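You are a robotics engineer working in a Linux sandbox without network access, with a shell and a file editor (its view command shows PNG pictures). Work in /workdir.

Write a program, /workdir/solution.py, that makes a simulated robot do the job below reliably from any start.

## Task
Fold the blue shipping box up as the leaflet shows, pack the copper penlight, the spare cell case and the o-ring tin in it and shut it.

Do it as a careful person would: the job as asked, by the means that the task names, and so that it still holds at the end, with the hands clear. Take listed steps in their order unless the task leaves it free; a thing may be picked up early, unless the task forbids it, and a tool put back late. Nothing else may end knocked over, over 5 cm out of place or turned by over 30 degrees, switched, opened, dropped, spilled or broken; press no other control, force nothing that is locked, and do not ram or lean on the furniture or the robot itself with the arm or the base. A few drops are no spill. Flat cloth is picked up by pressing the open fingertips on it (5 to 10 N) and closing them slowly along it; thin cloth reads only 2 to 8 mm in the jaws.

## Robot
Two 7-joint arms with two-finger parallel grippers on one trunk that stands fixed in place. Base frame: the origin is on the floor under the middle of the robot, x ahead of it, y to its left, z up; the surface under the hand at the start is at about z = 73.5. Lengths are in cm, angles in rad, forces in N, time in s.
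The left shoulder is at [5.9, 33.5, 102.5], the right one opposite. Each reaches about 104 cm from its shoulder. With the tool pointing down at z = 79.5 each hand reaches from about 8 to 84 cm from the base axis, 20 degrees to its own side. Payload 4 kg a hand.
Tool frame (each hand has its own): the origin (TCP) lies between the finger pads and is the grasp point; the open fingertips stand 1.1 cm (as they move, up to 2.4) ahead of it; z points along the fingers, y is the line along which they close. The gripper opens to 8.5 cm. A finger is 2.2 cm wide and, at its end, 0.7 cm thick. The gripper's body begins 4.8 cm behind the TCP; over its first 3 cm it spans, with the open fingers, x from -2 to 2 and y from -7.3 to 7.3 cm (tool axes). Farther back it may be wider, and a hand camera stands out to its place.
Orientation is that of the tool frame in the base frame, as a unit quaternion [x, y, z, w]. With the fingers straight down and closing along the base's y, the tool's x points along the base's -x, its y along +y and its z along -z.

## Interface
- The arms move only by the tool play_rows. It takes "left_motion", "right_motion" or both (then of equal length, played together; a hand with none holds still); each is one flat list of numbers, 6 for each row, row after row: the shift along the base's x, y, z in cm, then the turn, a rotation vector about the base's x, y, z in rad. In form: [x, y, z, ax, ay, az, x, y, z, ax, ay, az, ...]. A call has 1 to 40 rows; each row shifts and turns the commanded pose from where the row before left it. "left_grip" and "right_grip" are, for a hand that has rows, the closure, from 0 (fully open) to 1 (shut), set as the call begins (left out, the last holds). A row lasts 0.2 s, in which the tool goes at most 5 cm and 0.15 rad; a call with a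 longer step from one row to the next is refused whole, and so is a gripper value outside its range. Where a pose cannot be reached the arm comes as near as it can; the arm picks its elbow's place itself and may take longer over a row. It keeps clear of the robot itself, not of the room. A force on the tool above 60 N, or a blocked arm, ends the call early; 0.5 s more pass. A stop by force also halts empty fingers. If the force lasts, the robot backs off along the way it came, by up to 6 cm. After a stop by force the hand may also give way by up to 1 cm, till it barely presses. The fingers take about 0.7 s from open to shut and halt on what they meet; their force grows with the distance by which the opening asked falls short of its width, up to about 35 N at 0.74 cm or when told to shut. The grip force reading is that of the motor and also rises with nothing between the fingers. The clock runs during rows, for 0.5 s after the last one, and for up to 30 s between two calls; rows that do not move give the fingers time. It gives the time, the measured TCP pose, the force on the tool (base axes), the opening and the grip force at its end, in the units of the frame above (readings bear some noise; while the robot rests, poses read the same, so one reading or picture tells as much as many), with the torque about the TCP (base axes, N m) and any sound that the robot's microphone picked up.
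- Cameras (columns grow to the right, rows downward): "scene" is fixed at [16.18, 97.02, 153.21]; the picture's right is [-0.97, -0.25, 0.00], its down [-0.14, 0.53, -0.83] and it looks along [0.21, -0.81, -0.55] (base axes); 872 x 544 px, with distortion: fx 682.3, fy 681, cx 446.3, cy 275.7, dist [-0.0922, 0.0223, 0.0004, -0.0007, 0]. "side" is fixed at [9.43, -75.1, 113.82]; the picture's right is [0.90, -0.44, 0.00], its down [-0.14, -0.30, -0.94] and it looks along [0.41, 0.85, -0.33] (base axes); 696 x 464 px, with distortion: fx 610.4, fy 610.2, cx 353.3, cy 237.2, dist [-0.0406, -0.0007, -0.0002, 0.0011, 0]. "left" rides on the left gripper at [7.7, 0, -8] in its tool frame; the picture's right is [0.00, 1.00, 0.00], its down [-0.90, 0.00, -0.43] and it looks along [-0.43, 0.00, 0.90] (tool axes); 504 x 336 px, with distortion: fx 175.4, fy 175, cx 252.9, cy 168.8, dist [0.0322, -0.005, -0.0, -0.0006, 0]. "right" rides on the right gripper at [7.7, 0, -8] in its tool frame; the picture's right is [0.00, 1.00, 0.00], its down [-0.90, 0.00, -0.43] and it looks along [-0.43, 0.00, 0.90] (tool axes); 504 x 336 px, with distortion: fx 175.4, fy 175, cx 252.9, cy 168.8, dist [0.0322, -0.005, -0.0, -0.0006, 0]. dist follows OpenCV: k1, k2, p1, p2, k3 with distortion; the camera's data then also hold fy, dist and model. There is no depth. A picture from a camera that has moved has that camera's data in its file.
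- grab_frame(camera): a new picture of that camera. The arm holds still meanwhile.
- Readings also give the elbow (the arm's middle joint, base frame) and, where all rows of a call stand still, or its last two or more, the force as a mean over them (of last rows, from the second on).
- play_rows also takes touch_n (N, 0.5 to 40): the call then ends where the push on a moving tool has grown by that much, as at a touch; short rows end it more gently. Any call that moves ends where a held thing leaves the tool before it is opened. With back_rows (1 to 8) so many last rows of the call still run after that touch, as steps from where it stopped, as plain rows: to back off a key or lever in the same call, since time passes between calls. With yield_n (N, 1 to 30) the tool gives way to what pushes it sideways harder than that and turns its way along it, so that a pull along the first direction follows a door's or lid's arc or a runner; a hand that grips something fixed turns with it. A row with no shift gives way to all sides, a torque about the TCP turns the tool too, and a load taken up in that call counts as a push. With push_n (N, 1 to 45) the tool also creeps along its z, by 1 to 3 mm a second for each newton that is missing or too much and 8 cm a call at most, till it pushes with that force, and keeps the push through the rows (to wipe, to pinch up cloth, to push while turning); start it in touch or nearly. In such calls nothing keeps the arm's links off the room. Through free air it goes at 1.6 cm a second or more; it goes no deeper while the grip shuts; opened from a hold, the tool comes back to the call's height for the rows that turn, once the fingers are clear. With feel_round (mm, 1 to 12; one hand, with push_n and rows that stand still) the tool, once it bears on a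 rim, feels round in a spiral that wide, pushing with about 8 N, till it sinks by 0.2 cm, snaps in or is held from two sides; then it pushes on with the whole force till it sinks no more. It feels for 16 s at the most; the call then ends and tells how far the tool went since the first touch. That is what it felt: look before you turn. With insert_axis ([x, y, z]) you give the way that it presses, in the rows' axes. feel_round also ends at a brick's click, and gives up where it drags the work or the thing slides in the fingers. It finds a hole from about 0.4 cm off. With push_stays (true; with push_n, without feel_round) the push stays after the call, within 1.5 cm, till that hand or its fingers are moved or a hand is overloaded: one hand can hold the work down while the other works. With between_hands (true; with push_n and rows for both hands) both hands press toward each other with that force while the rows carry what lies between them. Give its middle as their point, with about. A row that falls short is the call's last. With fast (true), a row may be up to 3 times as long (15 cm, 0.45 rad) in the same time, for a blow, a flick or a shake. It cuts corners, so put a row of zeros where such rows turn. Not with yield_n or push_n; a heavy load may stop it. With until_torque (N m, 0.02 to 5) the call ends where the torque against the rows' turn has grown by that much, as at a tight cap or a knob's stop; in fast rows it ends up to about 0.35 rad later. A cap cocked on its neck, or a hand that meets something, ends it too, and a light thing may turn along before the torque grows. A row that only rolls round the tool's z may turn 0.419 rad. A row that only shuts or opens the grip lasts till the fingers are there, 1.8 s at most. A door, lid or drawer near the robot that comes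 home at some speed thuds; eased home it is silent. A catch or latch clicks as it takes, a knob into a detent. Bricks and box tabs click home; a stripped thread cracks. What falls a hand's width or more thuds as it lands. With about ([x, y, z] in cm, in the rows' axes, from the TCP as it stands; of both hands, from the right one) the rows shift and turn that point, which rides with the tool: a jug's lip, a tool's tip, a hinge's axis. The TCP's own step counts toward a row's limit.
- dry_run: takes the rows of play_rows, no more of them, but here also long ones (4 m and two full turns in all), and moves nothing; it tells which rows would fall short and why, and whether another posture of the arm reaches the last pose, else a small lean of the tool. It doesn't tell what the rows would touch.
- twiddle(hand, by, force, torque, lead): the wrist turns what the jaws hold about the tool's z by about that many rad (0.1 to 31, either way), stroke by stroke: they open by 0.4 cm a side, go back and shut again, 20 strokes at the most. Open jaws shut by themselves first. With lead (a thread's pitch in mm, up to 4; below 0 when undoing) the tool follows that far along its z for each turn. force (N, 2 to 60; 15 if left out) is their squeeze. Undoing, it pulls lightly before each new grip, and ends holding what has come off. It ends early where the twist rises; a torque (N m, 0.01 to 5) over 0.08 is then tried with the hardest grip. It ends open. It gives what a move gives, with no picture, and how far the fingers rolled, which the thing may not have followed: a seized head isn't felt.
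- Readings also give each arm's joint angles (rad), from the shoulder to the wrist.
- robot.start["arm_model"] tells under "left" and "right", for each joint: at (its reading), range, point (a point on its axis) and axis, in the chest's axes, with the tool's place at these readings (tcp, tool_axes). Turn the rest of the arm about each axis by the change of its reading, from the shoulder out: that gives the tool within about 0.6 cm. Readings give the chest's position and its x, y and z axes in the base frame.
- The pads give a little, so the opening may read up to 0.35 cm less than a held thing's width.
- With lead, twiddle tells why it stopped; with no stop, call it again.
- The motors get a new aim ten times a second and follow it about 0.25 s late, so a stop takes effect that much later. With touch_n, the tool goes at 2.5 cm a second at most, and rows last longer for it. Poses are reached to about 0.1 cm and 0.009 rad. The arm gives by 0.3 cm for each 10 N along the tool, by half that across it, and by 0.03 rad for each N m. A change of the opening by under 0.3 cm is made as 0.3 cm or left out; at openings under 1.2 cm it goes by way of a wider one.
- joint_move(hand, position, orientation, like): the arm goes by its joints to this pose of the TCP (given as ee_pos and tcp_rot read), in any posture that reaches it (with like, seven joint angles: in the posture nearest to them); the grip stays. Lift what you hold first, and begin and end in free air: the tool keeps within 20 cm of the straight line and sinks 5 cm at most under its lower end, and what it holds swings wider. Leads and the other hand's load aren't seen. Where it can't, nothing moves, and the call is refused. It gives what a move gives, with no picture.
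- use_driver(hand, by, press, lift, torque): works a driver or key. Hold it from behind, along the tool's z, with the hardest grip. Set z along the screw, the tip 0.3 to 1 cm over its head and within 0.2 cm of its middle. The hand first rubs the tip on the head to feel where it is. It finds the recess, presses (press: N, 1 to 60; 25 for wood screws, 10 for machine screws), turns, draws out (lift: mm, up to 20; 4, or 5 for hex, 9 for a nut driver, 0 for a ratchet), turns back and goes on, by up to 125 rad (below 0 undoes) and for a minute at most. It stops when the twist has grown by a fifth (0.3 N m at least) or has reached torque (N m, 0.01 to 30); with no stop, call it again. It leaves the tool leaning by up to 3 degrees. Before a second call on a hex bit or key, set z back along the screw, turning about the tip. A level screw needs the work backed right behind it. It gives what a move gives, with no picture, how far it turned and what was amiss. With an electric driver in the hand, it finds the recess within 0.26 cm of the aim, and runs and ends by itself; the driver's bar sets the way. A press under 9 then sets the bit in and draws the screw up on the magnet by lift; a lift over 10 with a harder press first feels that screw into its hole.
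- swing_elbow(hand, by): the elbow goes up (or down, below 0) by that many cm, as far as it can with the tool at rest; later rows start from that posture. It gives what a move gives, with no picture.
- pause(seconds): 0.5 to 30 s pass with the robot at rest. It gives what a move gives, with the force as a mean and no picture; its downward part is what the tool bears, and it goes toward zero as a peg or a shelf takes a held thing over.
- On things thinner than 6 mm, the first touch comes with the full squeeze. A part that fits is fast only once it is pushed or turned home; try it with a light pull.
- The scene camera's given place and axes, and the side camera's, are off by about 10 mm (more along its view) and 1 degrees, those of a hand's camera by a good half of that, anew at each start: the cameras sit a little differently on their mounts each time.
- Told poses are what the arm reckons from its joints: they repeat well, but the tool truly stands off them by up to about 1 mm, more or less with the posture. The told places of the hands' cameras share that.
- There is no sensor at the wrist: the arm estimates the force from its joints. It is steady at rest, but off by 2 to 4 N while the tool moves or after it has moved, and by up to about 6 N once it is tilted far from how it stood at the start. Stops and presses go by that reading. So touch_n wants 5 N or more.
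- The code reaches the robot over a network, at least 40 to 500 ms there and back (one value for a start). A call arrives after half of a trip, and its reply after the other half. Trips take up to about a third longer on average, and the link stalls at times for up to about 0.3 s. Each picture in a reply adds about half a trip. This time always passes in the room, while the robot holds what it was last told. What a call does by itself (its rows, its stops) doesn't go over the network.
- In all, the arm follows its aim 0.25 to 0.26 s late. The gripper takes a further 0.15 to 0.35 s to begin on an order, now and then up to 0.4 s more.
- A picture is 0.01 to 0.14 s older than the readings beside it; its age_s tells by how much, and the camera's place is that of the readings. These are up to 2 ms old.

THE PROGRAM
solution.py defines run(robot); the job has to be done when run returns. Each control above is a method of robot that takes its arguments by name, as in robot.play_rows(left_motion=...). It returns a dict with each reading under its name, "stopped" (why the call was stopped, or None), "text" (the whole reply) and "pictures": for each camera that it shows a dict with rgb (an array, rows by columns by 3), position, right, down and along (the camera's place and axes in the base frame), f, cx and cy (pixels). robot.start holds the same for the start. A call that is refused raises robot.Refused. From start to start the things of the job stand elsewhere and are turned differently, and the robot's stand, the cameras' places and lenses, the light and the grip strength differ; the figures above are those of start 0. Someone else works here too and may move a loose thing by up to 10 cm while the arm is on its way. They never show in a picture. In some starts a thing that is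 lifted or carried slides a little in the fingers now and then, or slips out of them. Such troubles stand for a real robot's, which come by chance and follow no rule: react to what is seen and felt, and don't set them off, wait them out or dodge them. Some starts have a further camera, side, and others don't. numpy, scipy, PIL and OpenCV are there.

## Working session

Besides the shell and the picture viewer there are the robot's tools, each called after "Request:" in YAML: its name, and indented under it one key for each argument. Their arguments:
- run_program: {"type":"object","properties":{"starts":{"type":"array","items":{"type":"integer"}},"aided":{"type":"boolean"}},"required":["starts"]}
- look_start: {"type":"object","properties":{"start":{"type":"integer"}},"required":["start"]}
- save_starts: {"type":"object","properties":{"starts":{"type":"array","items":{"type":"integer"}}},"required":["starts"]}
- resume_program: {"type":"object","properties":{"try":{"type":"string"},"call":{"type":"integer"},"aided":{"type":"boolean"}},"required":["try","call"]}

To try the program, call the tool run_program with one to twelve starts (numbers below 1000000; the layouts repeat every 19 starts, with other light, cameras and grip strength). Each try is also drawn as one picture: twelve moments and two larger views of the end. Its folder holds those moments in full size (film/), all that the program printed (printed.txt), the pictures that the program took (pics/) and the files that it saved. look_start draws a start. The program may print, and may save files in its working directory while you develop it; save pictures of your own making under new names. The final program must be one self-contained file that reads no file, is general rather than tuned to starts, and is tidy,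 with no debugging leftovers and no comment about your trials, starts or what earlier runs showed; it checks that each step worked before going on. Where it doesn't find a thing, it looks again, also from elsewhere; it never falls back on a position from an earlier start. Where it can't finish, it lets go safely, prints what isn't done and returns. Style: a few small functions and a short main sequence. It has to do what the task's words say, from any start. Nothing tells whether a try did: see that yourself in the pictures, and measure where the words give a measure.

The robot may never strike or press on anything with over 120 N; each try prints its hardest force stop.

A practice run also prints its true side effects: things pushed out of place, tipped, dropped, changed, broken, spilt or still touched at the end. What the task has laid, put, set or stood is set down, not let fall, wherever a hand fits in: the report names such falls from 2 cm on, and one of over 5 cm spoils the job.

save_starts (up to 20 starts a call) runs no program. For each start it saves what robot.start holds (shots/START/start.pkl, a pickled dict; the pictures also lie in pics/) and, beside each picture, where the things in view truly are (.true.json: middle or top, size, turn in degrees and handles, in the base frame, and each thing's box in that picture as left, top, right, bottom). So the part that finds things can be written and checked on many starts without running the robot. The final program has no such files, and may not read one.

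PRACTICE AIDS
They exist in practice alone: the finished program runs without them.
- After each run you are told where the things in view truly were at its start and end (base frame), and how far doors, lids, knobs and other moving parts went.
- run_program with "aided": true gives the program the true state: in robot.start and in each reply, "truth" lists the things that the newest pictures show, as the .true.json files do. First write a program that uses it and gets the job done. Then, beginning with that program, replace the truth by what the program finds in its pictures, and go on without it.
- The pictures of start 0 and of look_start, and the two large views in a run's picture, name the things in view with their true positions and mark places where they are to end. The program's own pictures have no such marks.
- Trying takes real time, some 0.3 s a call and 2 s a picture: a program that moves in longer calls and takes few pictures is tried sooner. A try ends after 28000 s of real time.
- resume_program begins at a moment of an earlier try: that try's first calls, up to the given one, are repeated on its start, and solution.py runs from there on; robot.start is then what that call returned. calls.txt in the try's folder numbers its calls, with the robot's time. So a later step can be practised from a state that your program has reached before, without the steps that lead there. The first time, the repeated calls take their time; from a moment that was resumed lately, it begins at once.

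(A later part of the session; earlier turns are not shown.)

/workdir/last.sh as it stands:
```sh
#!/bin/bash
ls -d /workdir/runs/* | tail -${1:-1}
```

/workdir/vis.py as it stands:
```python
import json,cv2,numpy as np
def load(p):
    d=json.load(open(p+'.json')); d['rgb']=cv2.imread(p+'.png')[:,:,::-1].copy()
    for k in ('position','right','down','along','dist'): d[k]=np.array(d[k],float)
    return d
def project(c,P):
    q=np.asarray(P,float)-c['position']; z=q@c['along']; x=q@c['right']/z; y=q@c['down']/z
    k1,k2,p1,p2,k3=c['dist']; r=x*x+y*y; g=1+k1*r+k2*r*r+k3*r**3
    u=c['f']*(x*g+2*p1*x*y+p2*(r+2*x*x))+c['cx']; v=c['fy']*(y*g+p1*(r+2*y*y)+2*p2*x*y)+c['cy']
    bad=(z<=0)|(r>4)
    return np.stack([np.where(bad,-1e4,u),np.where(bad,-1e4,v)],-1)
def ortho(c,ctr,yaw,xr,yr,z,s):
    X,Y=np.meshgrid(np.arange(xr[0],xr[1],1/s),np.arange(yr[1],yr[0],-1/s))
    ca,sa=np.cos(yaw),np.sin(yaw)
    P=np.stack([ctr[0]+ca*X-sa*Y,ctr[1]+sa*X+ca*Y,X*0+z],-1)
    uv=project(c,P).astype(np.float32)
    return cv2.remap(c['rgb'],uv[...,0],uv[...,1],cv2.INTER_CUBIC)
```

Request:
run_program:
  starts: [0,1,2,3,6,8,10,15]
  aided: true

```text
start 0: the program ran to its end; ended at 28 s after 15 calls; force stops 0; side effects: none; picture: runs/033_start0/film.png
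truly, at the start (base frame, cm): blue shipping box middle [45.1, 3.6, 73.6], turned -109.0 degrees; copper penlight middle [46.0, 21.4, 74.5], turned 96.0 degrees; blue shipping box inside top [45.3, 3.5, 73.8], turned -109.0 degrees; spare cell case middle [56.2, -19.9, 74.4], turned 113.0 degrees; o-ring tin middle [32.2, -21.8, 74.4], turned 18.0 degrees; yellow fuse middle [50.5, 34.5, 75.6], turned -90.0 degrees; blue shipping box left side middle [48.9, 14.5, 73.6], turned to 0.0 degrees (shut 90.0, open 0.0); blue shipping box left front ear middle [40.6, 17.3, 73.6], turned to -0.0 degrees (shut 90.0, open 0.0); fuse stand middle [50.5, 34.5, 74.2], turned -90.0 degrees; pack cell middle [37.6, 35.8, 77.1], turned -90.0 degrees; blue shipping box left back ear middle [57.0, 11.7, 73.6], turned to 0.0 degrees (shut 90.0, open 0.0); pack cell middle [33.4, 35.8, 77.1], turned -90.0 degrees; spacer sleeve middle [46.0, 41.5, 75.8], turned -90.0 degrees; pack cell middle [37.6, 40.0, 77.1], turned -90.0 degrees; burnt board middle [55.5, -36.5, 74.9], turned -90.0 degrees; pack cell middle [33.4, 40.0, 77.1], turned -90.0 degrees
truly, at the end (base frame, cm): blue shipping box middle [45.1, 3.6, 73.6], turned -109.0 degrees; copper penlight middle [46.0, 21.4, 74.5], turned 96.0 degrees; blue shipping box inside top [45.3, 3.5, 73.8], turned -109.0 degrees; spare cell case middle [56.2, -19.9, 74.4], turned 113.0 degrees; o-ring tin middle [32.2, -21.8, 74.4], turned 18.0 degrees; lamp thumb nut middle [46.5, -50.0, 82.3], turned -90.0 degrees; yellow fuse middle [50.5, 34.5, 75.6], turned -90.0 degrees; pack cell middle [37.6, 35.8, 77.1], turned -90.0 degrees; pack cell middle [37.6, 40.0, 77.1], turned -90.0 degrees; ribbed parts rest middle [45.0, -36.5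, 74.1], turned -90.0 degrees; spacer sleeve middle [46.0, 41.5, 75.8], turned -90.0 degrees; pack cell middle [33.4, 35.8, 77.1], turned -90.0 degrees; fuse stand middle [50.5, 34.5, 74.2], turned -90.0 degrees; burnt board middle [55.5, -36.5, 74.9], turned -90.0 degrees; front frame middle [46.5, -55.0, 81.1], turned -90.0 degrees; pack cell middle [33.4, 40.0, 77.1], turned -90.0 degrees
truly, parts that move: blue shipping box left side turns from 90 (shut) to 0 (open) degrees: 0 at the start, 0 to 0 on the way, 0 at the end; blue shipping box left front ear turns from 90 (shut) to 0 (open) degrees: -0 at the start, -0 to -0 on the way, -0 at the end; blue shipping box left back ear turns from 90 (shut) to 0 (open) degrees: 0 at the start, 0 to 0 on the way, 0 at the end; blue shipping box front wall turns from 90 (shut) to 0 (open) degrees: -0 at the start, -0 to -0 on the way, -0 at the end; blue shipping box wall top turns from 90 (shut) to 0 (open) degrees: -0 at the start, -0 to -0 on the way, -0 at the end; blue shipping box right side turns from 90 (shut) to 0 (open) degrees: 0 at the start, 0 to 0 on the way, 0 at the end; blue shipping box back wall turns from 90 (shut) to 0 (open) degrees: -0 at the start, -0 to -0 on the way, -0 at the end; blue shipping box inner wall turns from 90 (shut) to 0 (open) degrees: -0 at the start, -0 to -0 on the way, -0 at the end

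start 1: the program ran to its end; ended at 27 s after 15 calls; force stops 0; side effects: none; picture: runs/033_start1/film.png
truly, at the start (base frame, cm): blue shipping box middle [40.0, 2.0, 73.6], turned -66.0 degrees; copper penlight middle [50.3, 24.7, 74.5], turned -78.0 degrees; blue shipping box inside top [40.1, 2.1, 73.8], turned -66.0 degrees; spare cell case middle [54.3, -20.0, 74.4], turned -41.0 degrees; o-ring tin middle [34.1, -19.3, 74.4], turned 94.0 degrees; blue shipping box left lid wing middle [51.2, 18.4, 73.6], turned to 0.0 degrees (shut 90.0, open 0.0); blue shipping box left back ear middle [43.1, 16.0, 73.6], turned to 0.0 degrees (shut 90.0, open 0.0); yellow fuse middle [45.5, 39.5, 75.6], turned -90.0 degrees; fuse stand middle [45.5, 39.5, 74.2], turned -90.0 degrees; blue shipping box lid middle [55.2, 8.7, 73.6], turned to -0.0 degrees (shut 90.0, open 0.0); blue shipping box left side middle [35.3, 12.6, 73.6], turned to 0.0 degrees (shut 90.0, open 0.0); blue shipping box lid flap middle [62.1, 11.8, 73.6], turned to 0.0 degrees (shut 90.0, open 0.0); blue shipping box back wall middle [47.8, 5.5, 73.6], turned to -0.0 degrees (shut 90.0, open 0.0); pack cell middle [32.6, 40.8, 77.1], turned -90.0 degrees; blue shipping box right front ear middle [36.6, -12.1, 73.6], turned to -0.0 degrees (shut 90.0, open 0.0); blue shipping box right side middle [44.6, -8.6, 73.6], turned to 0.0 degrees (shut 90.0, open 0.0)
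truly, at the end (base frame, cm): blue shipping box middle [40.0, 2.0, 73.6], turned -66.0 degrees; copper penlight middle [50.3, 24.7, 74.5], turned -78.0 degrees; blue shipping box inside top [40.1, 2.1, 73.8], turned -66.0 degrees; spare cell case middle [54.3, -20.0, 74.4], turned -41.0 degrees; o-ring tin middle [34.1, -19.3, 74.4], turned 94.0 degrees; lamp thumb nut middle [41.5, -45.0, 82.3], turned -90.0 degrees; front frame middle [41.5, -50.0, 81.1], turned -90.0 degrees; cover pane middle [41.5, -50.0, 80.4], turned -90.0 degrees; yellow fuse middle [45.5, 39.5, 75.6], turned -90.0 degrees; burnt board middle [50.5, -31.5, 74.9], turned -90.0 degrees; reflector block middle [41.5, -50.0, 79.2], turned -90.0 degrees; spacer plate middle [41.5, -50.0, 78.0], turned -90.0 degrees; ribbed parts rest middle [40.0, -31.5, 74.1], turned -90.0 degrees; fuse stand middle [45.5, 39.5, 74.2], turned -90.0 degrees; new board middle [41.5, -50.0, 77.5], turned -90.0 degrees; pack cell middle [32.6, 40.8, 77.1], turned -90.0 degrees
truly, parts that move: blue shipping box left lid wing turns from 90 (shut) to 0 (open) degrees: 0 at the start, 0 to 0 on the way, 0 at the end; blue shipping box left back ear turns from 90 (shut) to 0 (open) degrees: 0 at the start, 0 to 0 on the way, 0 at the end; blue shipping box lid turns from 90 (shut) to 0 (open) degrees: -0 at the start, -0 to -0 on the way, -0 at the end; blue shipping box left side turns from 90 (shut) to 0 (open) degrees: 0 at the start, 0 to 0 on the way, 0 at the end; blue shipping box lid flap turns from 90 (shut) to 0 (open) degrees: 0 at the start, 0 to 0 on the way, 0 at the end; blue shipping box back wall turns from 90 (shut) to 0 (open) degrees: -0 at the start, -0 to -0 on the way, -0 at the end; blue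 shipping box right front ear turns from 90 (shut) to 0 (open) degrees: -0 at the start, -0 to -0 on the way, -0 at the end; blue shipping box right side turns from 90 (shut) to 0 (open) degrees: 0 at the start, 0 to 0 on the way, 0 at the end

start 2: the program ran to its end; ended at 26 s after 15 calls; force stops 0; side effects: none; picture: runs/033_start2/film.png
truly, at the start (base frame, cm): blue shipping box middle [45.0, 3.7, 73.6], turned -72.0 degrees; copper penlight middle [53.7, 27.1, 74.5], turned -29.0 degrees; blue shipping box inside top [45.1, 3.8, 73.8], turned -72.0 degrees; spare cell case middle [52.5, -16.0, 74.4], turned -167.0 degrees; o-ring tin middle [31.8, -19.7, 74.4], turned 166.0 degrees; blue shipping box left back ear middle [49.5, 17.3, 73.6], turned to 0.0 degrees (shut 90.0, open 0.0); blue shipping box left lid wing middle [57.8, 18.9, 73.6], turned to 0.0 degrees (shut 90.0, open 0.0); blue shipping box left side middle [41.4, 14.7, 73.6], turned to 0.0 degrees (shut 90.0, open 0.0); blue shipping box back wall middle [53.1, 6.4, 73.6], turned to -0.0 degrees (shut 90.0, open 0.0); burnt board middle [55.5, -31.5, 74.9], turned -90.0 degrees; blue shipping box lid middle [60.8, 8.9, 73.6], turned to -0.0 degrees (shut 90.0, open 0.0); blue shipping box right side middle [48.6, -7.3, 73.6], turned to 0.0 degrees (shut 90.0, open 0.0); ribbed parts rest middle [45.0, -31.5, 74.1], turned -90.0 degrees; yellow fuse middle [50.5, 39.5, 75.6], turned -90.0 degrees; blue shipping box right front ear middle [40.2, -10.0, 73.6], turned to -0.0 degrees (shut 90.0, open 0.0); lamp thumb nut middle [46.5, -45.0, 82.3], turned -90.0 degrees
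truly, at the end (base frame, cm): blue shipping box middle [45.0, 3.7, 73.6], turned -72.0 degrees; copper penlight middle [53.7, 27.1, 74.5], turned -29.0 degrees; blue shipping box inside top [45.1, 3.8, 73.8], turned -72.0 degrees; spare cell case middle [52.5, -16.0, 74.4], turned -167.0 degrees; o-ring tin middle [31.8, -19.7, 74.4], turned 166.0 degrees; lamp thumb nut middle [46.5, -45.0, 82.3], turned -90.0 degrees; front frame middle [46.5, -50.0, 81.1], turned -90.0 degrees; cover pane middle [46.5, -50.0, 80.4], turned -90.0 degrees; reflector block middle [46.5, -50.0, 79.2], turned -90.0 degrees; yellow fuse middle [50.5, 39.5, 75.6], turned -90.0 degrees; pack cell middle [37.6, 40.8, 77.1], turned -90.0 degrees; ribbed parts rest middle [45.0, -31.5, 74.1], turned -90.0 degrees; spacer plate middle [46.5, -50.0, 78.0], turned -90.0 degrees; new board middle [46.5, -50.0, 77.5], turned -90.0 degrees; burnt board middle [55.5, -31.5, 74.9], turned -90.0 degrees; fuse stand middle [50.5, 39.5, 74.2], turned -90.0 degrees
truly, parts that move: blue shipping box left back ear turns from 90 (shut) to 0 (open) degrees: 0 at the start, 0 to 0 on the way, 0 at the end; blue shipping box left lid wing turns from 90 (shut) to 0 (open) degrees: 0 at the start, 0 to 0 on the way, 0 at the end; blue shipping box left side turns from 90 (shut) to 0 (open) degrees: 0 at the start, 0 to 0 on the way, 0 at the end; blue shipping box back wall turns from 90 (shut) to 0 (open) degrees: -0 at the start, -0 to -0 on the way, -0 at the end; blue shipping box lid turns from 90 (shut) to 0 (open) degrees: -0 at the start, -0 to -0 on the way, -0 at the end; blue shipping box right side turns from 90 (shut) to 0 (open) degrees: 0 at the start, 0 to 0 on the way, 0 at the end; blue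 shipping box right front ear turns from 90 (shut) to 0 (open) degrees: -0 at the start, -0 to -0 on the way, -0 at the end; blue shipping box front wall turns from 90 (shut) to 0 (open) degrees: -0 at the start, -0 to -0 on the way, -0 at the end

start 3: the program crashed; ended at 17 s after 11 calls; force stops 0; side effects: none; picture: runs/033_start3/film.png
truly, at the start (base frame, cm): blue shipping box middle [46.7, -9.8, 73.6], turned 77.0 degrees; copper penlight middle [43.6, 12.9, 74.5], turned -69.0 degrees; blue shipping box inside top [46.5, -9.7, 73.8], turned 77.0 degrees; spare cell case middle [52.5, -34.3, 74.4], turned -34.0 degrees; o-ring tin middle [29.0, -25.6, 74.4], turned -114.0 degrees; blue shipping box right back ear middle [41.0, 3.4, 73.6], turned to 0.0 degrees (shut 90.0, open 0.0); blue shipping box right side middle [49.3, 1.5, 73.6], turned to 0.0 degrees (shut 90.0, open 0.0); lamp thumb nut middle [41.5, -60.0, 82.3], turned -90.0 degrees; blue shipping box right lid wing middle [32.6, 4.2, 73.6], turned to 0.0 degrees (shut 90.0, open 0.0); burnt board middle [50.5, -46.5, 74.9], turned -90.0 degrees; blue shipping box right front ear middle [57.8, -0.5, 73.6], turned to -0.0 degrees (shut 90.0, open 0.0); blue shipping box back wall middle [38.3, -7.9, 73.6], turned to -0.0 degrees (shut 90.0, open 0.0); front frame middle [41.5, -65.0, 81.1], turned -90.0 degrees; cover pane middle [41.5, -65.0, 80.4], turned -90.0 degrees; yellow fuse middle [45.5, 24.5, 75.6], turned -90.0 degrees; leaflet middle [72.4, -65.0, 86.8], turned -90.0 degrees
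truly, at the end (base frame, cm): blue shipping box middle [46.7, -9.8, 73.6], turned 77.0 degrees; copper penlight middle [43.6, 12.9, 74.5], turned -69.0 degrees; blue shipping box inside top [46.5, -9.7, 73.8], turned 77.0 degrees; spare cell case middle [52.5, -34.3, 74.4], turned -34.0 degrees; o-ring tin middle [29.0, -25.6, 74.4], turned -114.0 degrees; spacer sleeve middle [41.0, 31.5, 75.8], turned -90.0 degrees; yellow fuse middle [45.5, 24.5, 75.6], turned -90.0 degrees; spacer sleeve middle [41.0, 37.0, 75.8], turned -90.0 degrees; brass thumb nut middle [49.5, 33.0, 74.2], turned -90.0 degrees; pack cell middle [32.6, 30.0, 77.1], turned -90.0 degrees; pack cell middle [32.6, 34.2, 77.1], turned -90.0 degrees; fuse stand middle [45.5, 24.5, 74.2], turned -90.0 degrees; pack cell middle [32.6, 25.8, 77.1], turned -90.0 degrees; brass thumb nut middle [49.5, 39.0, 74.2], turned -90.0 degrees; pack cell middle [28.4, 30.0, 77.1], turned -90.0 degrees; pack cell middle [28.4, 34.2, 77.1], turned -90.0 degrees
truly, parts that move: blue shipping box right back ear turns from 90 (shut) to 0 (open) degrees: 0 at the start, 0 to 0 on the way, 0 at the end; blue shipping box right side turns from 90 (shut) to 0 (open) degrees: 0 at the start, 0 to 0 on the way, 0 at the end; blue shipping box right lid wing turns from 90 (shut) to 0 (open) degrees: 0 at the start, 0 to 0 on the way, 0 at the end; blue shipping box right front ear turns from 90 (shut) to 0 (open) degrees: -0 at the start, -0 to -0 on the way, -0 at the end; blue shipping box back wall turns from 90 (shut) to 0 (open) degrees: -0 at the start, -0 to -0 on the way, -0 at the end; blue shipping box lid turns from 90 (shut) to 0 (open) degrees: -0 at the start, -0 to -0 on the way, -0 at the end; blue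 shipping box front wall turns from 90 (shut) to 0 (open) degrees: -0 at the start, -0 to -0 on the way, -0 at the end; blue shipping box left front ear turns from 90 (shut) to 0 (open) degrees: -0 at the start, -0 to -0 on the way, -0 at the end
Traceback (most recent call last):
  File "solution.py", line 104, in run
    g.move(k,P(x,y,z,c),wait=1,tag='view'); g.look(k)
    ~~~~~~^^^^^^^^^^^^^^^^^^^^^^^^^^^^^^^^
  File "solution.py", line 76, in move
    s.aim[k]=s.measured(k); s.par[k]=s.params(k); s.say(k,tag); raise RuntimeError('stop')
                                                                ^^^^^^^^^^^^^^^^^^^^^^^^^^
RuntimeError: stop

start 6: the program ran to its end; ended at 28 s after 15 calls; force stops 0; side effects: none; picture: runs/033_start6/film.png
truly, at the start (base frame, cm): blue shipping box middle [50.8, 3.2, 73.6], turned -123.0 degrees; copper penlight middle [56.7, 22.5, 74.5], turned 31.0 degrees; blue shipping box inside top [51.0, 3.1, 73.8], turned -123.0 degrees; spare cell case middle [55.0, -21.2, 74.4], turned 101.0 degrees; o-ring tin middle [69.7, -28.1, 74.4], turned 164.0 degrees; blue shipping box left front ear middle [49.7, 17.7, 73.6], turned to -0.0 degrees (shut 90.0, open 0.0); blue shipping box left side middle [57.1, 12.9, 73.6], turned to 0.0 degrees (shut 90.0, open 0.0); blue shipping box front wall middle [43.6, 7.9, 73.6], turned to -0.0 degrees (shut 90.0, open 0.0); yellow fuse middle [55.5, 34.5, 75.6], turned -90.0 degrees; blue shipping box wall top middle [41.3, 9.4, 73.6], turned to -0.0 degrees (shut 90.0, open 0.0); blue shipping box inner wall middle [39.1, 10.8, 73.6], turned to -0.0 degrees (shut 90.0, open 0.0); pack cell middle [42.6, 35.8, 77.1], turned -90.0 degrees; fuse stand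 middle [55.5, 34.5, 74.2], turned -90.0 degrees; blue shipping box left back ear middle [64.2, 8.3, 73.6], turned to 0.0 degrees (shut 90.0, open 0.0); pack cell middle [38.4, 35.8, 77.1], turned -90.0 degrees; blue shipping box right back ear middle [51.7, -11.1, 73.6], turned to 0.0 degrees (shut 90.0, open 0.0)
truly, at the end (base frame, cm): blue shipping box middle [50.8, 3.2, 73.6], turned -123.0 degrees; copper penlight middle [56.7, 22.5, 74.5], turned 31.0 degrees; blue shipping box inside top [51.0, 3.1, 73.8], turned -123.0 degrees; spare cell case middle [55.0, -21.2, 74.4], turned 101.0 degrees; o-ring tin middle [69.7, -28.1, 74.4], turned 164.0 degrees; pack cell middle [42.6, 35.8, 77.1], turned -90.0 degrees; lamp thumb nut middle [51.5, -50.0, 82.3], turned -90.0 degrees; pack cell middle [38.4, 35.8, 77.1], turned -90.0 degrees; pack cell middle [42.6, 40.0, 77.1], turned -90.0 degrees; pack cell middle [38.4, 40.0, 77.1], turned -90.0 degrees; yellow fuse middle [55.5, 34.5, 75.6], turned -90.0 degrees; pack cell middle [42.6, 44.2, 77.1], turned -90.0 degrees; ribbed parts rest middle [50.0, -36.5, 74.1], turned -90.0 degrees; spacer sleeve middle [51.0, 41.5, 75.8], turned -90.0 degrees; pack cell middle [38.4, 44.2, 77.1], turned -90.0 degrees; cell block middle [40.5, 40.0, 74.6], turned -90.0 degrees
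truly, parts that move: blue shipping box left front ear turns from 90 (shut) to 0 (open) degrees: -0 at the start, -0 to -0 on the way, -0 at the end; blue shipping box left side turns from 90 (shut) to 0 (open) degrees: 0 at the start, 0 to 0 on the way, 0 at the end; blue shipping box front wall turns from 90 (shut) to 0 (open) degrees: -0 at the start, -0 to -0 on the way, -0 at the end; blue shipping box wall top turns from 90 (shut) to 0 (open) degrees: -0 at the start, -0 to -0 on the way, -0 at the end; blue shipping box inner wall turns from 90 (shut) to 0 (open) degrees: -0 at the start, -0 to -0 on the way, -0 at the end; blue shipping box left back ear turns from 90 (shut) to 0 (open) degrees: 0 at the start, 0 to 0 on the way, 0 at the end; blue shipping box right back ear turns from 90 (shut) to 0 (open) degrees: 0 at the start, 0 to 0 on the way, 0 at the end; blue shipping box right front ear turns from 90 (shut) to 0 (open) degrees: -0 at the start, -0 to -0 on the way, -0 at the end

start 8: the program ran to its end; ended at 28 s after 15 calls; force stops 0; side effects: none; picture: runs/033_start8/film.png
truly, at the start (base frame, cm): blue shipping box middle [36.0, 1.2, 73.6], turned -93.0 degrees; copper penlight middle [51.9, 26.6, 74.5], turned -28.0 degrees; blue shipping box inside top [36.2, 1.1, 73.8], turned -93.0 degrees; spare cell case middle [53.7, -16.6, 74.4], turned 51.0 degrees; o-ring tin middle [25.7, -17.3, 74.4], turned -113.0 degrees; blue shipping box left lid wing middle [53.4, 10.8, 73.6], turned to 0.0 degrees (shut 90.0, open 0.0); blue shipping box left back ear middle [45.1, 12.3, 73.6], turned to 0.0 degrees (shut 90.0, open 0.0); blue shipping box right back ear middle [44.0, -10.8, 73.6], turned to 0.0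 degrees (shut 90.0, open 0.0); blue shipping box right side middle [35.5, -10.4, 73.6], turned to 0.0 degrees (shut 90.0, open 0.0); blue shipping box right lid wing middle [52.4, -10.1, 73.6], turned to 0.0 degrees (shut 90.0, open 0.0); blue shipping box left side middle [36.6, 12.7, 73.6], turned to 0.0 degrees (shut 90.0, open 0.0); leaflet middle [74.8, 3.9, 86.8], turned -88.0 degrees; blue shipping box lid middle [52.7, 0.3, 73.6], turned to -0.0 degrees (shut 90.0, open 0.0); yellow fuse middle [45.5, 39.5, 75.6], turned -90.0 degrees; blue shipping box back wall middle [44.6, 0.7, 73.6], turned to -0.0 degrees (shut 90.0, open 0.0); burnt board middle [50.5, -31.5, 74.9], turned -90.0 degrees
truly, at the end (base frame, cm): blue shipping box middle [36.0, 1.2, 73.6], turned -93.0 degrees; copper penlight middle [51.9, 26.6, 74.5], turned -28.0 degrees; blue shipping box inside top [36.2, 1.1, 73.8], turned -93.0 degrees; spare cell case middle [53.7, -16.6, 74.4], turned 51.0 degrees; o-ring tin middle [25.7, -17.3, 74.4], turned -113.0 degrees; lamp thumb nut middle [41.5, -45.0, 82.3], turned -90.0 degrees; front frame middle [41.5, -50.0, 81.1], turned -90.0 degrees; cover pane middle [41.5, -50.0, 80.4], turned -90.0 degrees; yellow fuse middle [45.5, 39.5, 75.6], turned -90.0 degrees; burnt board middle [50.5, -31.5, 74.9], turned -90.0 degrees; reflector block middle [41.5, -50.0, 79.2], turned -90.0 degrees; spacer plate middle [41.5, -50.0, 78.0], turned -90.0 degrees; ribbed parts rest middle [40.0, -31.5, 74.1], turned -90.0 degrees; fuse stand middle [45.5, 39.5, 74.2], turned -90.0 degrees; new board middle [41.5, -50.0, 77.5], turned -90.0 degrees; pack cell middle [32.6, 40.8, 77.1], turned -90.0 degrees
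truly, parts that move: blue shipping box left lid wing turns from 90 (shut) to 0 (open) degrees: 0 at the start, 0 to 0 on the way, 0 at the end; blue shipping box left back ear turns from 90 (shut) to 0 (open) degrees: 0 at the start, 0 to 0 on the way, 0 at the end; blue shipping box right back ear turns from 90 (shut) to 0 (open) degrees: 0 at the start, 0 to 0 on the way, 0 at the end; blue shipping box right side turns from 90 (shut) to 0 (open) degrees: 0 at the start, 0 to 0 on the way, 0 at the end; blue shipping box right lid wing turns from 90 (shut) to 0 (open) degrees: 0 at the start, 0 to 0 on the way, 0 at the end; blue shipping box left side turns from 90 (shut) to 0 (open) degrees: 0 at the start, 0 to 0 on the way, 0 at the end; blue shipping box lid turns from 90 (shut) to 0 (open) degrees: -0 at the start, -0 to -0 on the way, -0 at the end; blue shipping box back wall turns from 90 (shut) to 0 (open) degrees: -0 at the start, -0 to -0 on the way, -0 at the end

start 10: the program ran to its end; ended at 25 s after 15 calls; force stops 0; side effects: none; picture: runs/033_start10/film.png
truly, at the start (base frame, cm): blue shipping box middle [54.1, -3.5, 73.6], turned -117.0 degrees; copper penlight middle [71.9, 15.4, 74.5], turned 86.0 degrees; blue shipping box inside top [54.3, -3.6, 73.8], turned -117.0 degrees; spare cell case middle [59.8, -27.7, 74.4], turned 5.0 degrees; o-ring tin middle [44.6, -29.4, 74.4], turned 175.0 degrees; ribbed parts rest middle [55.0, -41.5, 74.1], turned -90.0 degrees; lamp thumb nut middle [56.5, -55.0, 82.3], turned -90.0 degrees; burnt board middle [65.5, -41.5, 74.9], turned -90.0 degrees; blue shipping box right back ear middle [56.4, -17.7, 73.6], turned to 0.0 degrees (shut 90.0, open 0.0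); blue shipping box right lid wing middle [64.3, -20.6, 73.6], turned to 0.0 degrees (shut 90.0, open 0.0); blue shipping box left front ear middle [51.7, 10.7, 73.6], turned to -0.0 degrees (shut 90.0, open 0.0); blue shipping box inner wall middle [41.7, 2.9, 73.6], turned to -0.0 degrees (shut 90.0, open 0.0); blue shipping box wall top middle [44.1, 1.7, 73.6], turned to -0.0 degrees (shut 90.0, open 0.0); pack cell middle [43.4, 30.8, 77.1], turned -90.0 degrees; pack cell middle [47.6, 30.8, 77.1], turned -90.0 degrees; blue shipping box right side middle [48.8, -13.8, 73.6], turned to 0.0 degrees (shut 90.0, open 0.0)
truly, at the end (base frame, cm): blue shipping box middle [54.1, -3.5, 73.6], turned -117.0 degrees; copper penlight middle [71.9, 15.4, 74.5], turned 86.0 degrees; blue shipping box inside top [54.3, -3.6, 73.8], turned -117.0 degrees; spare cell case middle [59.8, -27.7, 74.4], turned 5.0 degrees; o-ring tin middle [44.6, -29.4, 74.4], turned 175.0 degrees; pack cell middle [47.6, 30.8, 77.1], turned -90.0 degrees; pack cell middle [43.4, 30.8, 77.1], turned -90.0 degrees; pack cell middle [47.6, 35.0, 77.1], turned -90.0 degrees; pack cell middle [43.4, 35.0, 77.1], turned -90.0 degrees; pack cell middle [47.6, 39.2, 77.1], turned -90.0 degrees; pack cell middle [43.4, 39.2, 77.1], turned -90.0 degrees; cell block middle [45.5, 35.0, 74.6], turned -90.0 degrees; spacer sleeve middle [56.0, 36.5, 75.8], turned -90.0 degrees; yellow fuse middle [60.5, 29.5, 75.6], turned -90.0 degrees; lamp thumb nut middle [56.5, -55.0, 82.3], turned -90.0 degrees; spacer sleeve middle [56.0, 42.0, 75.8], turned -90.0 degrees
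truly, parts that move: blue shipping box right back ear turns from 90 (shut) to 0 (open) degrees: 0 at the start, 0 to 0 on the way, 0 at the end; blue shipping box right lid wing turns from 90 (shut) to 0 (open) degrees: 0 at the start, 0 to 0 on the way, 0 at the end; blue shipping box left front ear turns from 90 (shut) to 0 (open) degrees: -0 at the start, -0 to -0 on the way, -0 at the end; blue shipping box inner wall turns from 90 (shut) to 0 (open) degrees: -0 at the start, -0 to -0 on the way, -0 at the end; blue shipping box wall top turns from 90 (shut) to 0 (open) degrees: -0 at the start, -0 to -0 on the way, -0 at the end; blue shipping box right side turns from 90 (shut) to 0 (open) degrees: 0 at the start, 0 to 0 on the way, 0 at the end; blue shipping box front wall turns from 90 (shut) to 0 (open) degrees: -0 at the start, -0 to -0 on the way, -0 at the end; blue shipping box right front ear turns from 90 (shut) to 0 (open) degrees: -0 at the start, -0 to -0 on the way, -0 at the end

start 15: the program ran to its end; ended at 26 s after 15 calls; force stops 0; side effects: none; picture: runs/033_start15/film.png
truly, at the start (base frame, cm): blue shipping box middle [48.5, 2.0, 73.6], turned 18.0 degrees; copper penlight middle [65.0, 16.0, 74.5], turned -124.0 degrees; blue shipping box inside top [48.5, 2.2, 73.8], turned 18.0 degrees; spare cell case middle [66.4, -12.3, 74.4], turned -20.0 degrees; o-ring tin middle [67.8, 3.2, 74.4], turned 121.0 degrees; blue shipping box right lid wing middle [53.2, 21.3, 73.6], turned to 0.0 degrees (shut 90.0, open 0.0); blue shipping box inner wall middle [52.9, -11.3, 73.6], turned to -0.0 degrees (shut 90.0, open 0.0); blue shipping box wall top middle [52.1, -8.7, 73.6], turned to -0.0 degrees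 (shut 90.0, open 0.0); blue shipping box lid middle [43.3, 17.8, 73.6], turned to -0.0 degrees (shut 90.0, open 0.0); pack cell middle [42.6, 35.8, 77.1], turned -90.0 degrees; yellow fuse middle [55.5, 34.5, 75.6], turned -90.0 degrees; blue shipping box lid flap middle [41.0, 25.0, 73.6], turned to 0.0 degrees (shut 90.0, open 0.0); blue shipping box front wall middle [51.2, -6.1, 73.6], turned to -0.0 degrees (shut 90.0, open 0.0); blue shipping box right back ear middle [56.8, 13.7, 73.6], turned to 0.0 degrees (shut 90.0, open 0.0); pack cell middle [38.4, 35.8, 77.1], turned -90.0 degrees; fuse stand middle [55.5, 34.5, 74.2], turned -90.0 degrees
truly, at the end (base frame, cm): blue shipping box middle [48.5, 2.0, 73.6], turned 18.0 degrees; copper penlight middle [65.0, 16.0, 74.5], turned -124.0 degrees; blue shipping box inside top [48.5, 2.2, 73.8], turned 18.0 degrees; spare cell case middle [66.4, -12.3, 74.4], turned -20.0 degrees; o-ring tin middle [67.8, 3.2, 74.4], turned 121.0 degrees; pack cell middle [42.6, 35.8, 77.1], turned -90.0 degrees; lamp thumb nut middle [51.5, -50.0, 82.3], turned -90.0 degrees; pack cell middle [38.4, 35.8, 77.1], turned -90.0 degrees; pack cell middle [42.6, 40.0, 77.1], turned -90.0 degrees; pack cell middle [38.4, 40.0, 77.1], turned -90.0 degrees; yellow fuse middle [55.5, 34.5, 75.6], turned -90.0 degrees; pack cell middle [42.6, 44.2, 77.1], turned -90.0 degrees; ribbed parts rest middle [50.0, -36.5, 74.1], turned -90.0 degrees; spacer sleeve middle [51.0, 41.5, 75.8], turned -90.0 degrees; pack cell middle [38.4, 44.2, 77.1], turned -90.0 degrees; blue shipping box lid flap middle [41.0, 25.0, 73.6], turned to 0.0 degrees (shut 90.0, open 0.0)
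truly, parts that move: blue shipping box right lid wing turns from 90 (shut) to 0 (open) degrees: 0 at the start, 0 to 0 on the way, 0 at the end; blue shipping box inner wall turns from 90 (shut) to 0 (open) degrees: -0 at the start, -0 to -0 on the way, -0 at the end; blue shipping box wall top turns from 90 (shut) to 0 (open) degrees: -0 at the start, -0 to -0 on the way, -0 at the end; blue shipping box lid turns from 90 (shut) to 0 (open) degrees: -0 at the start, -0 to -0 on the way, -0 at the end; blue shipping box lid flap turns from 90 (shut) to 0 (open) degrees: 0 at the start, 0 to 0 on the way, 0 at the end; blue shipping box front wall turns from 90 (shut) to 0 (open) degrees: -0 at the start, -0 to -0 on the way, -0 at the end; blue shipping box right back ear turns from 90 (shut) to 0 (open) degrees: 0 at the start, 0 to 0 on the way, 0 at the end; blue shipping box back wall turns from 90 (shut) to 0 (open) degrees: -0 at the start, -0 to -0 on the way, -0 at the end
```

```bash
cd /workdir; d=$(./last.sh) && cat $d/log.txt; ls $d/pics; cat $d/pics/$(ls $d/pics | grep json | tail -1)
```

```text
[2] 4s view b:2.93,5.98,30.06 F 2,-0,0 w8.5 oth -2,-0,-1 | box 3.2,10.0 -93
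[3]  look  | 
[4] 8s view b:7.92,0.01,22.95 F -0,2,1 w8.5 oth -2,0,-1 | 
[5]  look  | 
[6] 12s view b:2.97,-6.95,30.02 F 2,1,1 w8.5 oth -2,0,-1 | 
[7]  look  | 
[9] 18s view f:-3.01,6.03,29.97 F -4,-1,-0 w8.5 oth -1,-0,0 | 
[10]  look  | 
[11] 21s view f:-7.97,-0.01,22.95 F -3,-1,-1 w8.5 oth -1,-0,0 | 
[12]  look  | 
[13] 25s view f:-2.99,-6.97,29.96 F -2,1,-1 w8.5 oth -1,-0,-0 | 
[14]  look  | 
000_left.json
000_left.png
000_right.json
000_right.png
000_scene.json
000_scene.png
000_side.json
000_side.png
003_left.json
003_left.png
006_left.json
006_left.png
008_left.json
008_left.png
012_right.json
012_right.png
015_right.json
015_right.png
017_right.json
017_right.png
{"position": [60.67, -5.03, 112.58], "right": [-0.0001, -1.0, -0.0007], "down": [-0.9025, -0.0002, 0.4307], "along": [-0.4307, 0.0007, -0.9025], "f": 175.4, "cx": 252.9, "cy": 168.8, "fy": 175.0, "dist": [0.0322, -0.005, -0.0, -0.0006, 0], "model": "radial", "age_s": 0.047}
```

```bash
cd /workdir && tail -4 runs/033_start3/log.txt; cat > t_ortho.py <<'EOF'
import sys,glob,cv2,numpy as np
from vis import *
rows=[]
for d in sys.argv[1:]:
    fs=[f[:-4] for f in sorted(glob.glob(f'runs/{d}/pics/*.png')) if '000_' not in f]
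    ims=[np.rot90(ortho(load(f),(0,0),0,(8,92),(-48,44),73.5,4)) for f in fs[:4]]
    rows.append(np.hstack(ims))
cv2.imwrite('/tmp/m.png',np.vstack(rows)[:,:,::-1])
EOF
python t_ortho.py 033_start1 033_start3 033_start10
```

```text
[9] 16s view f:-2.94,6.01,29.94 F -1,-1,0 w8.5 oth -3,-0,-0 | 
[10]  look  | 
  !! right hand out of reach, approached as far as the arm can row 3 (row 3: joint 6, 7 at its end (1 is at the shoulder); short by 0.3 cm and 0.052 rad)
[11] 17s view f:-4.09,4.82,28.54 F -0,-1,1 w8.5 oth -3,0,-0 | 
```

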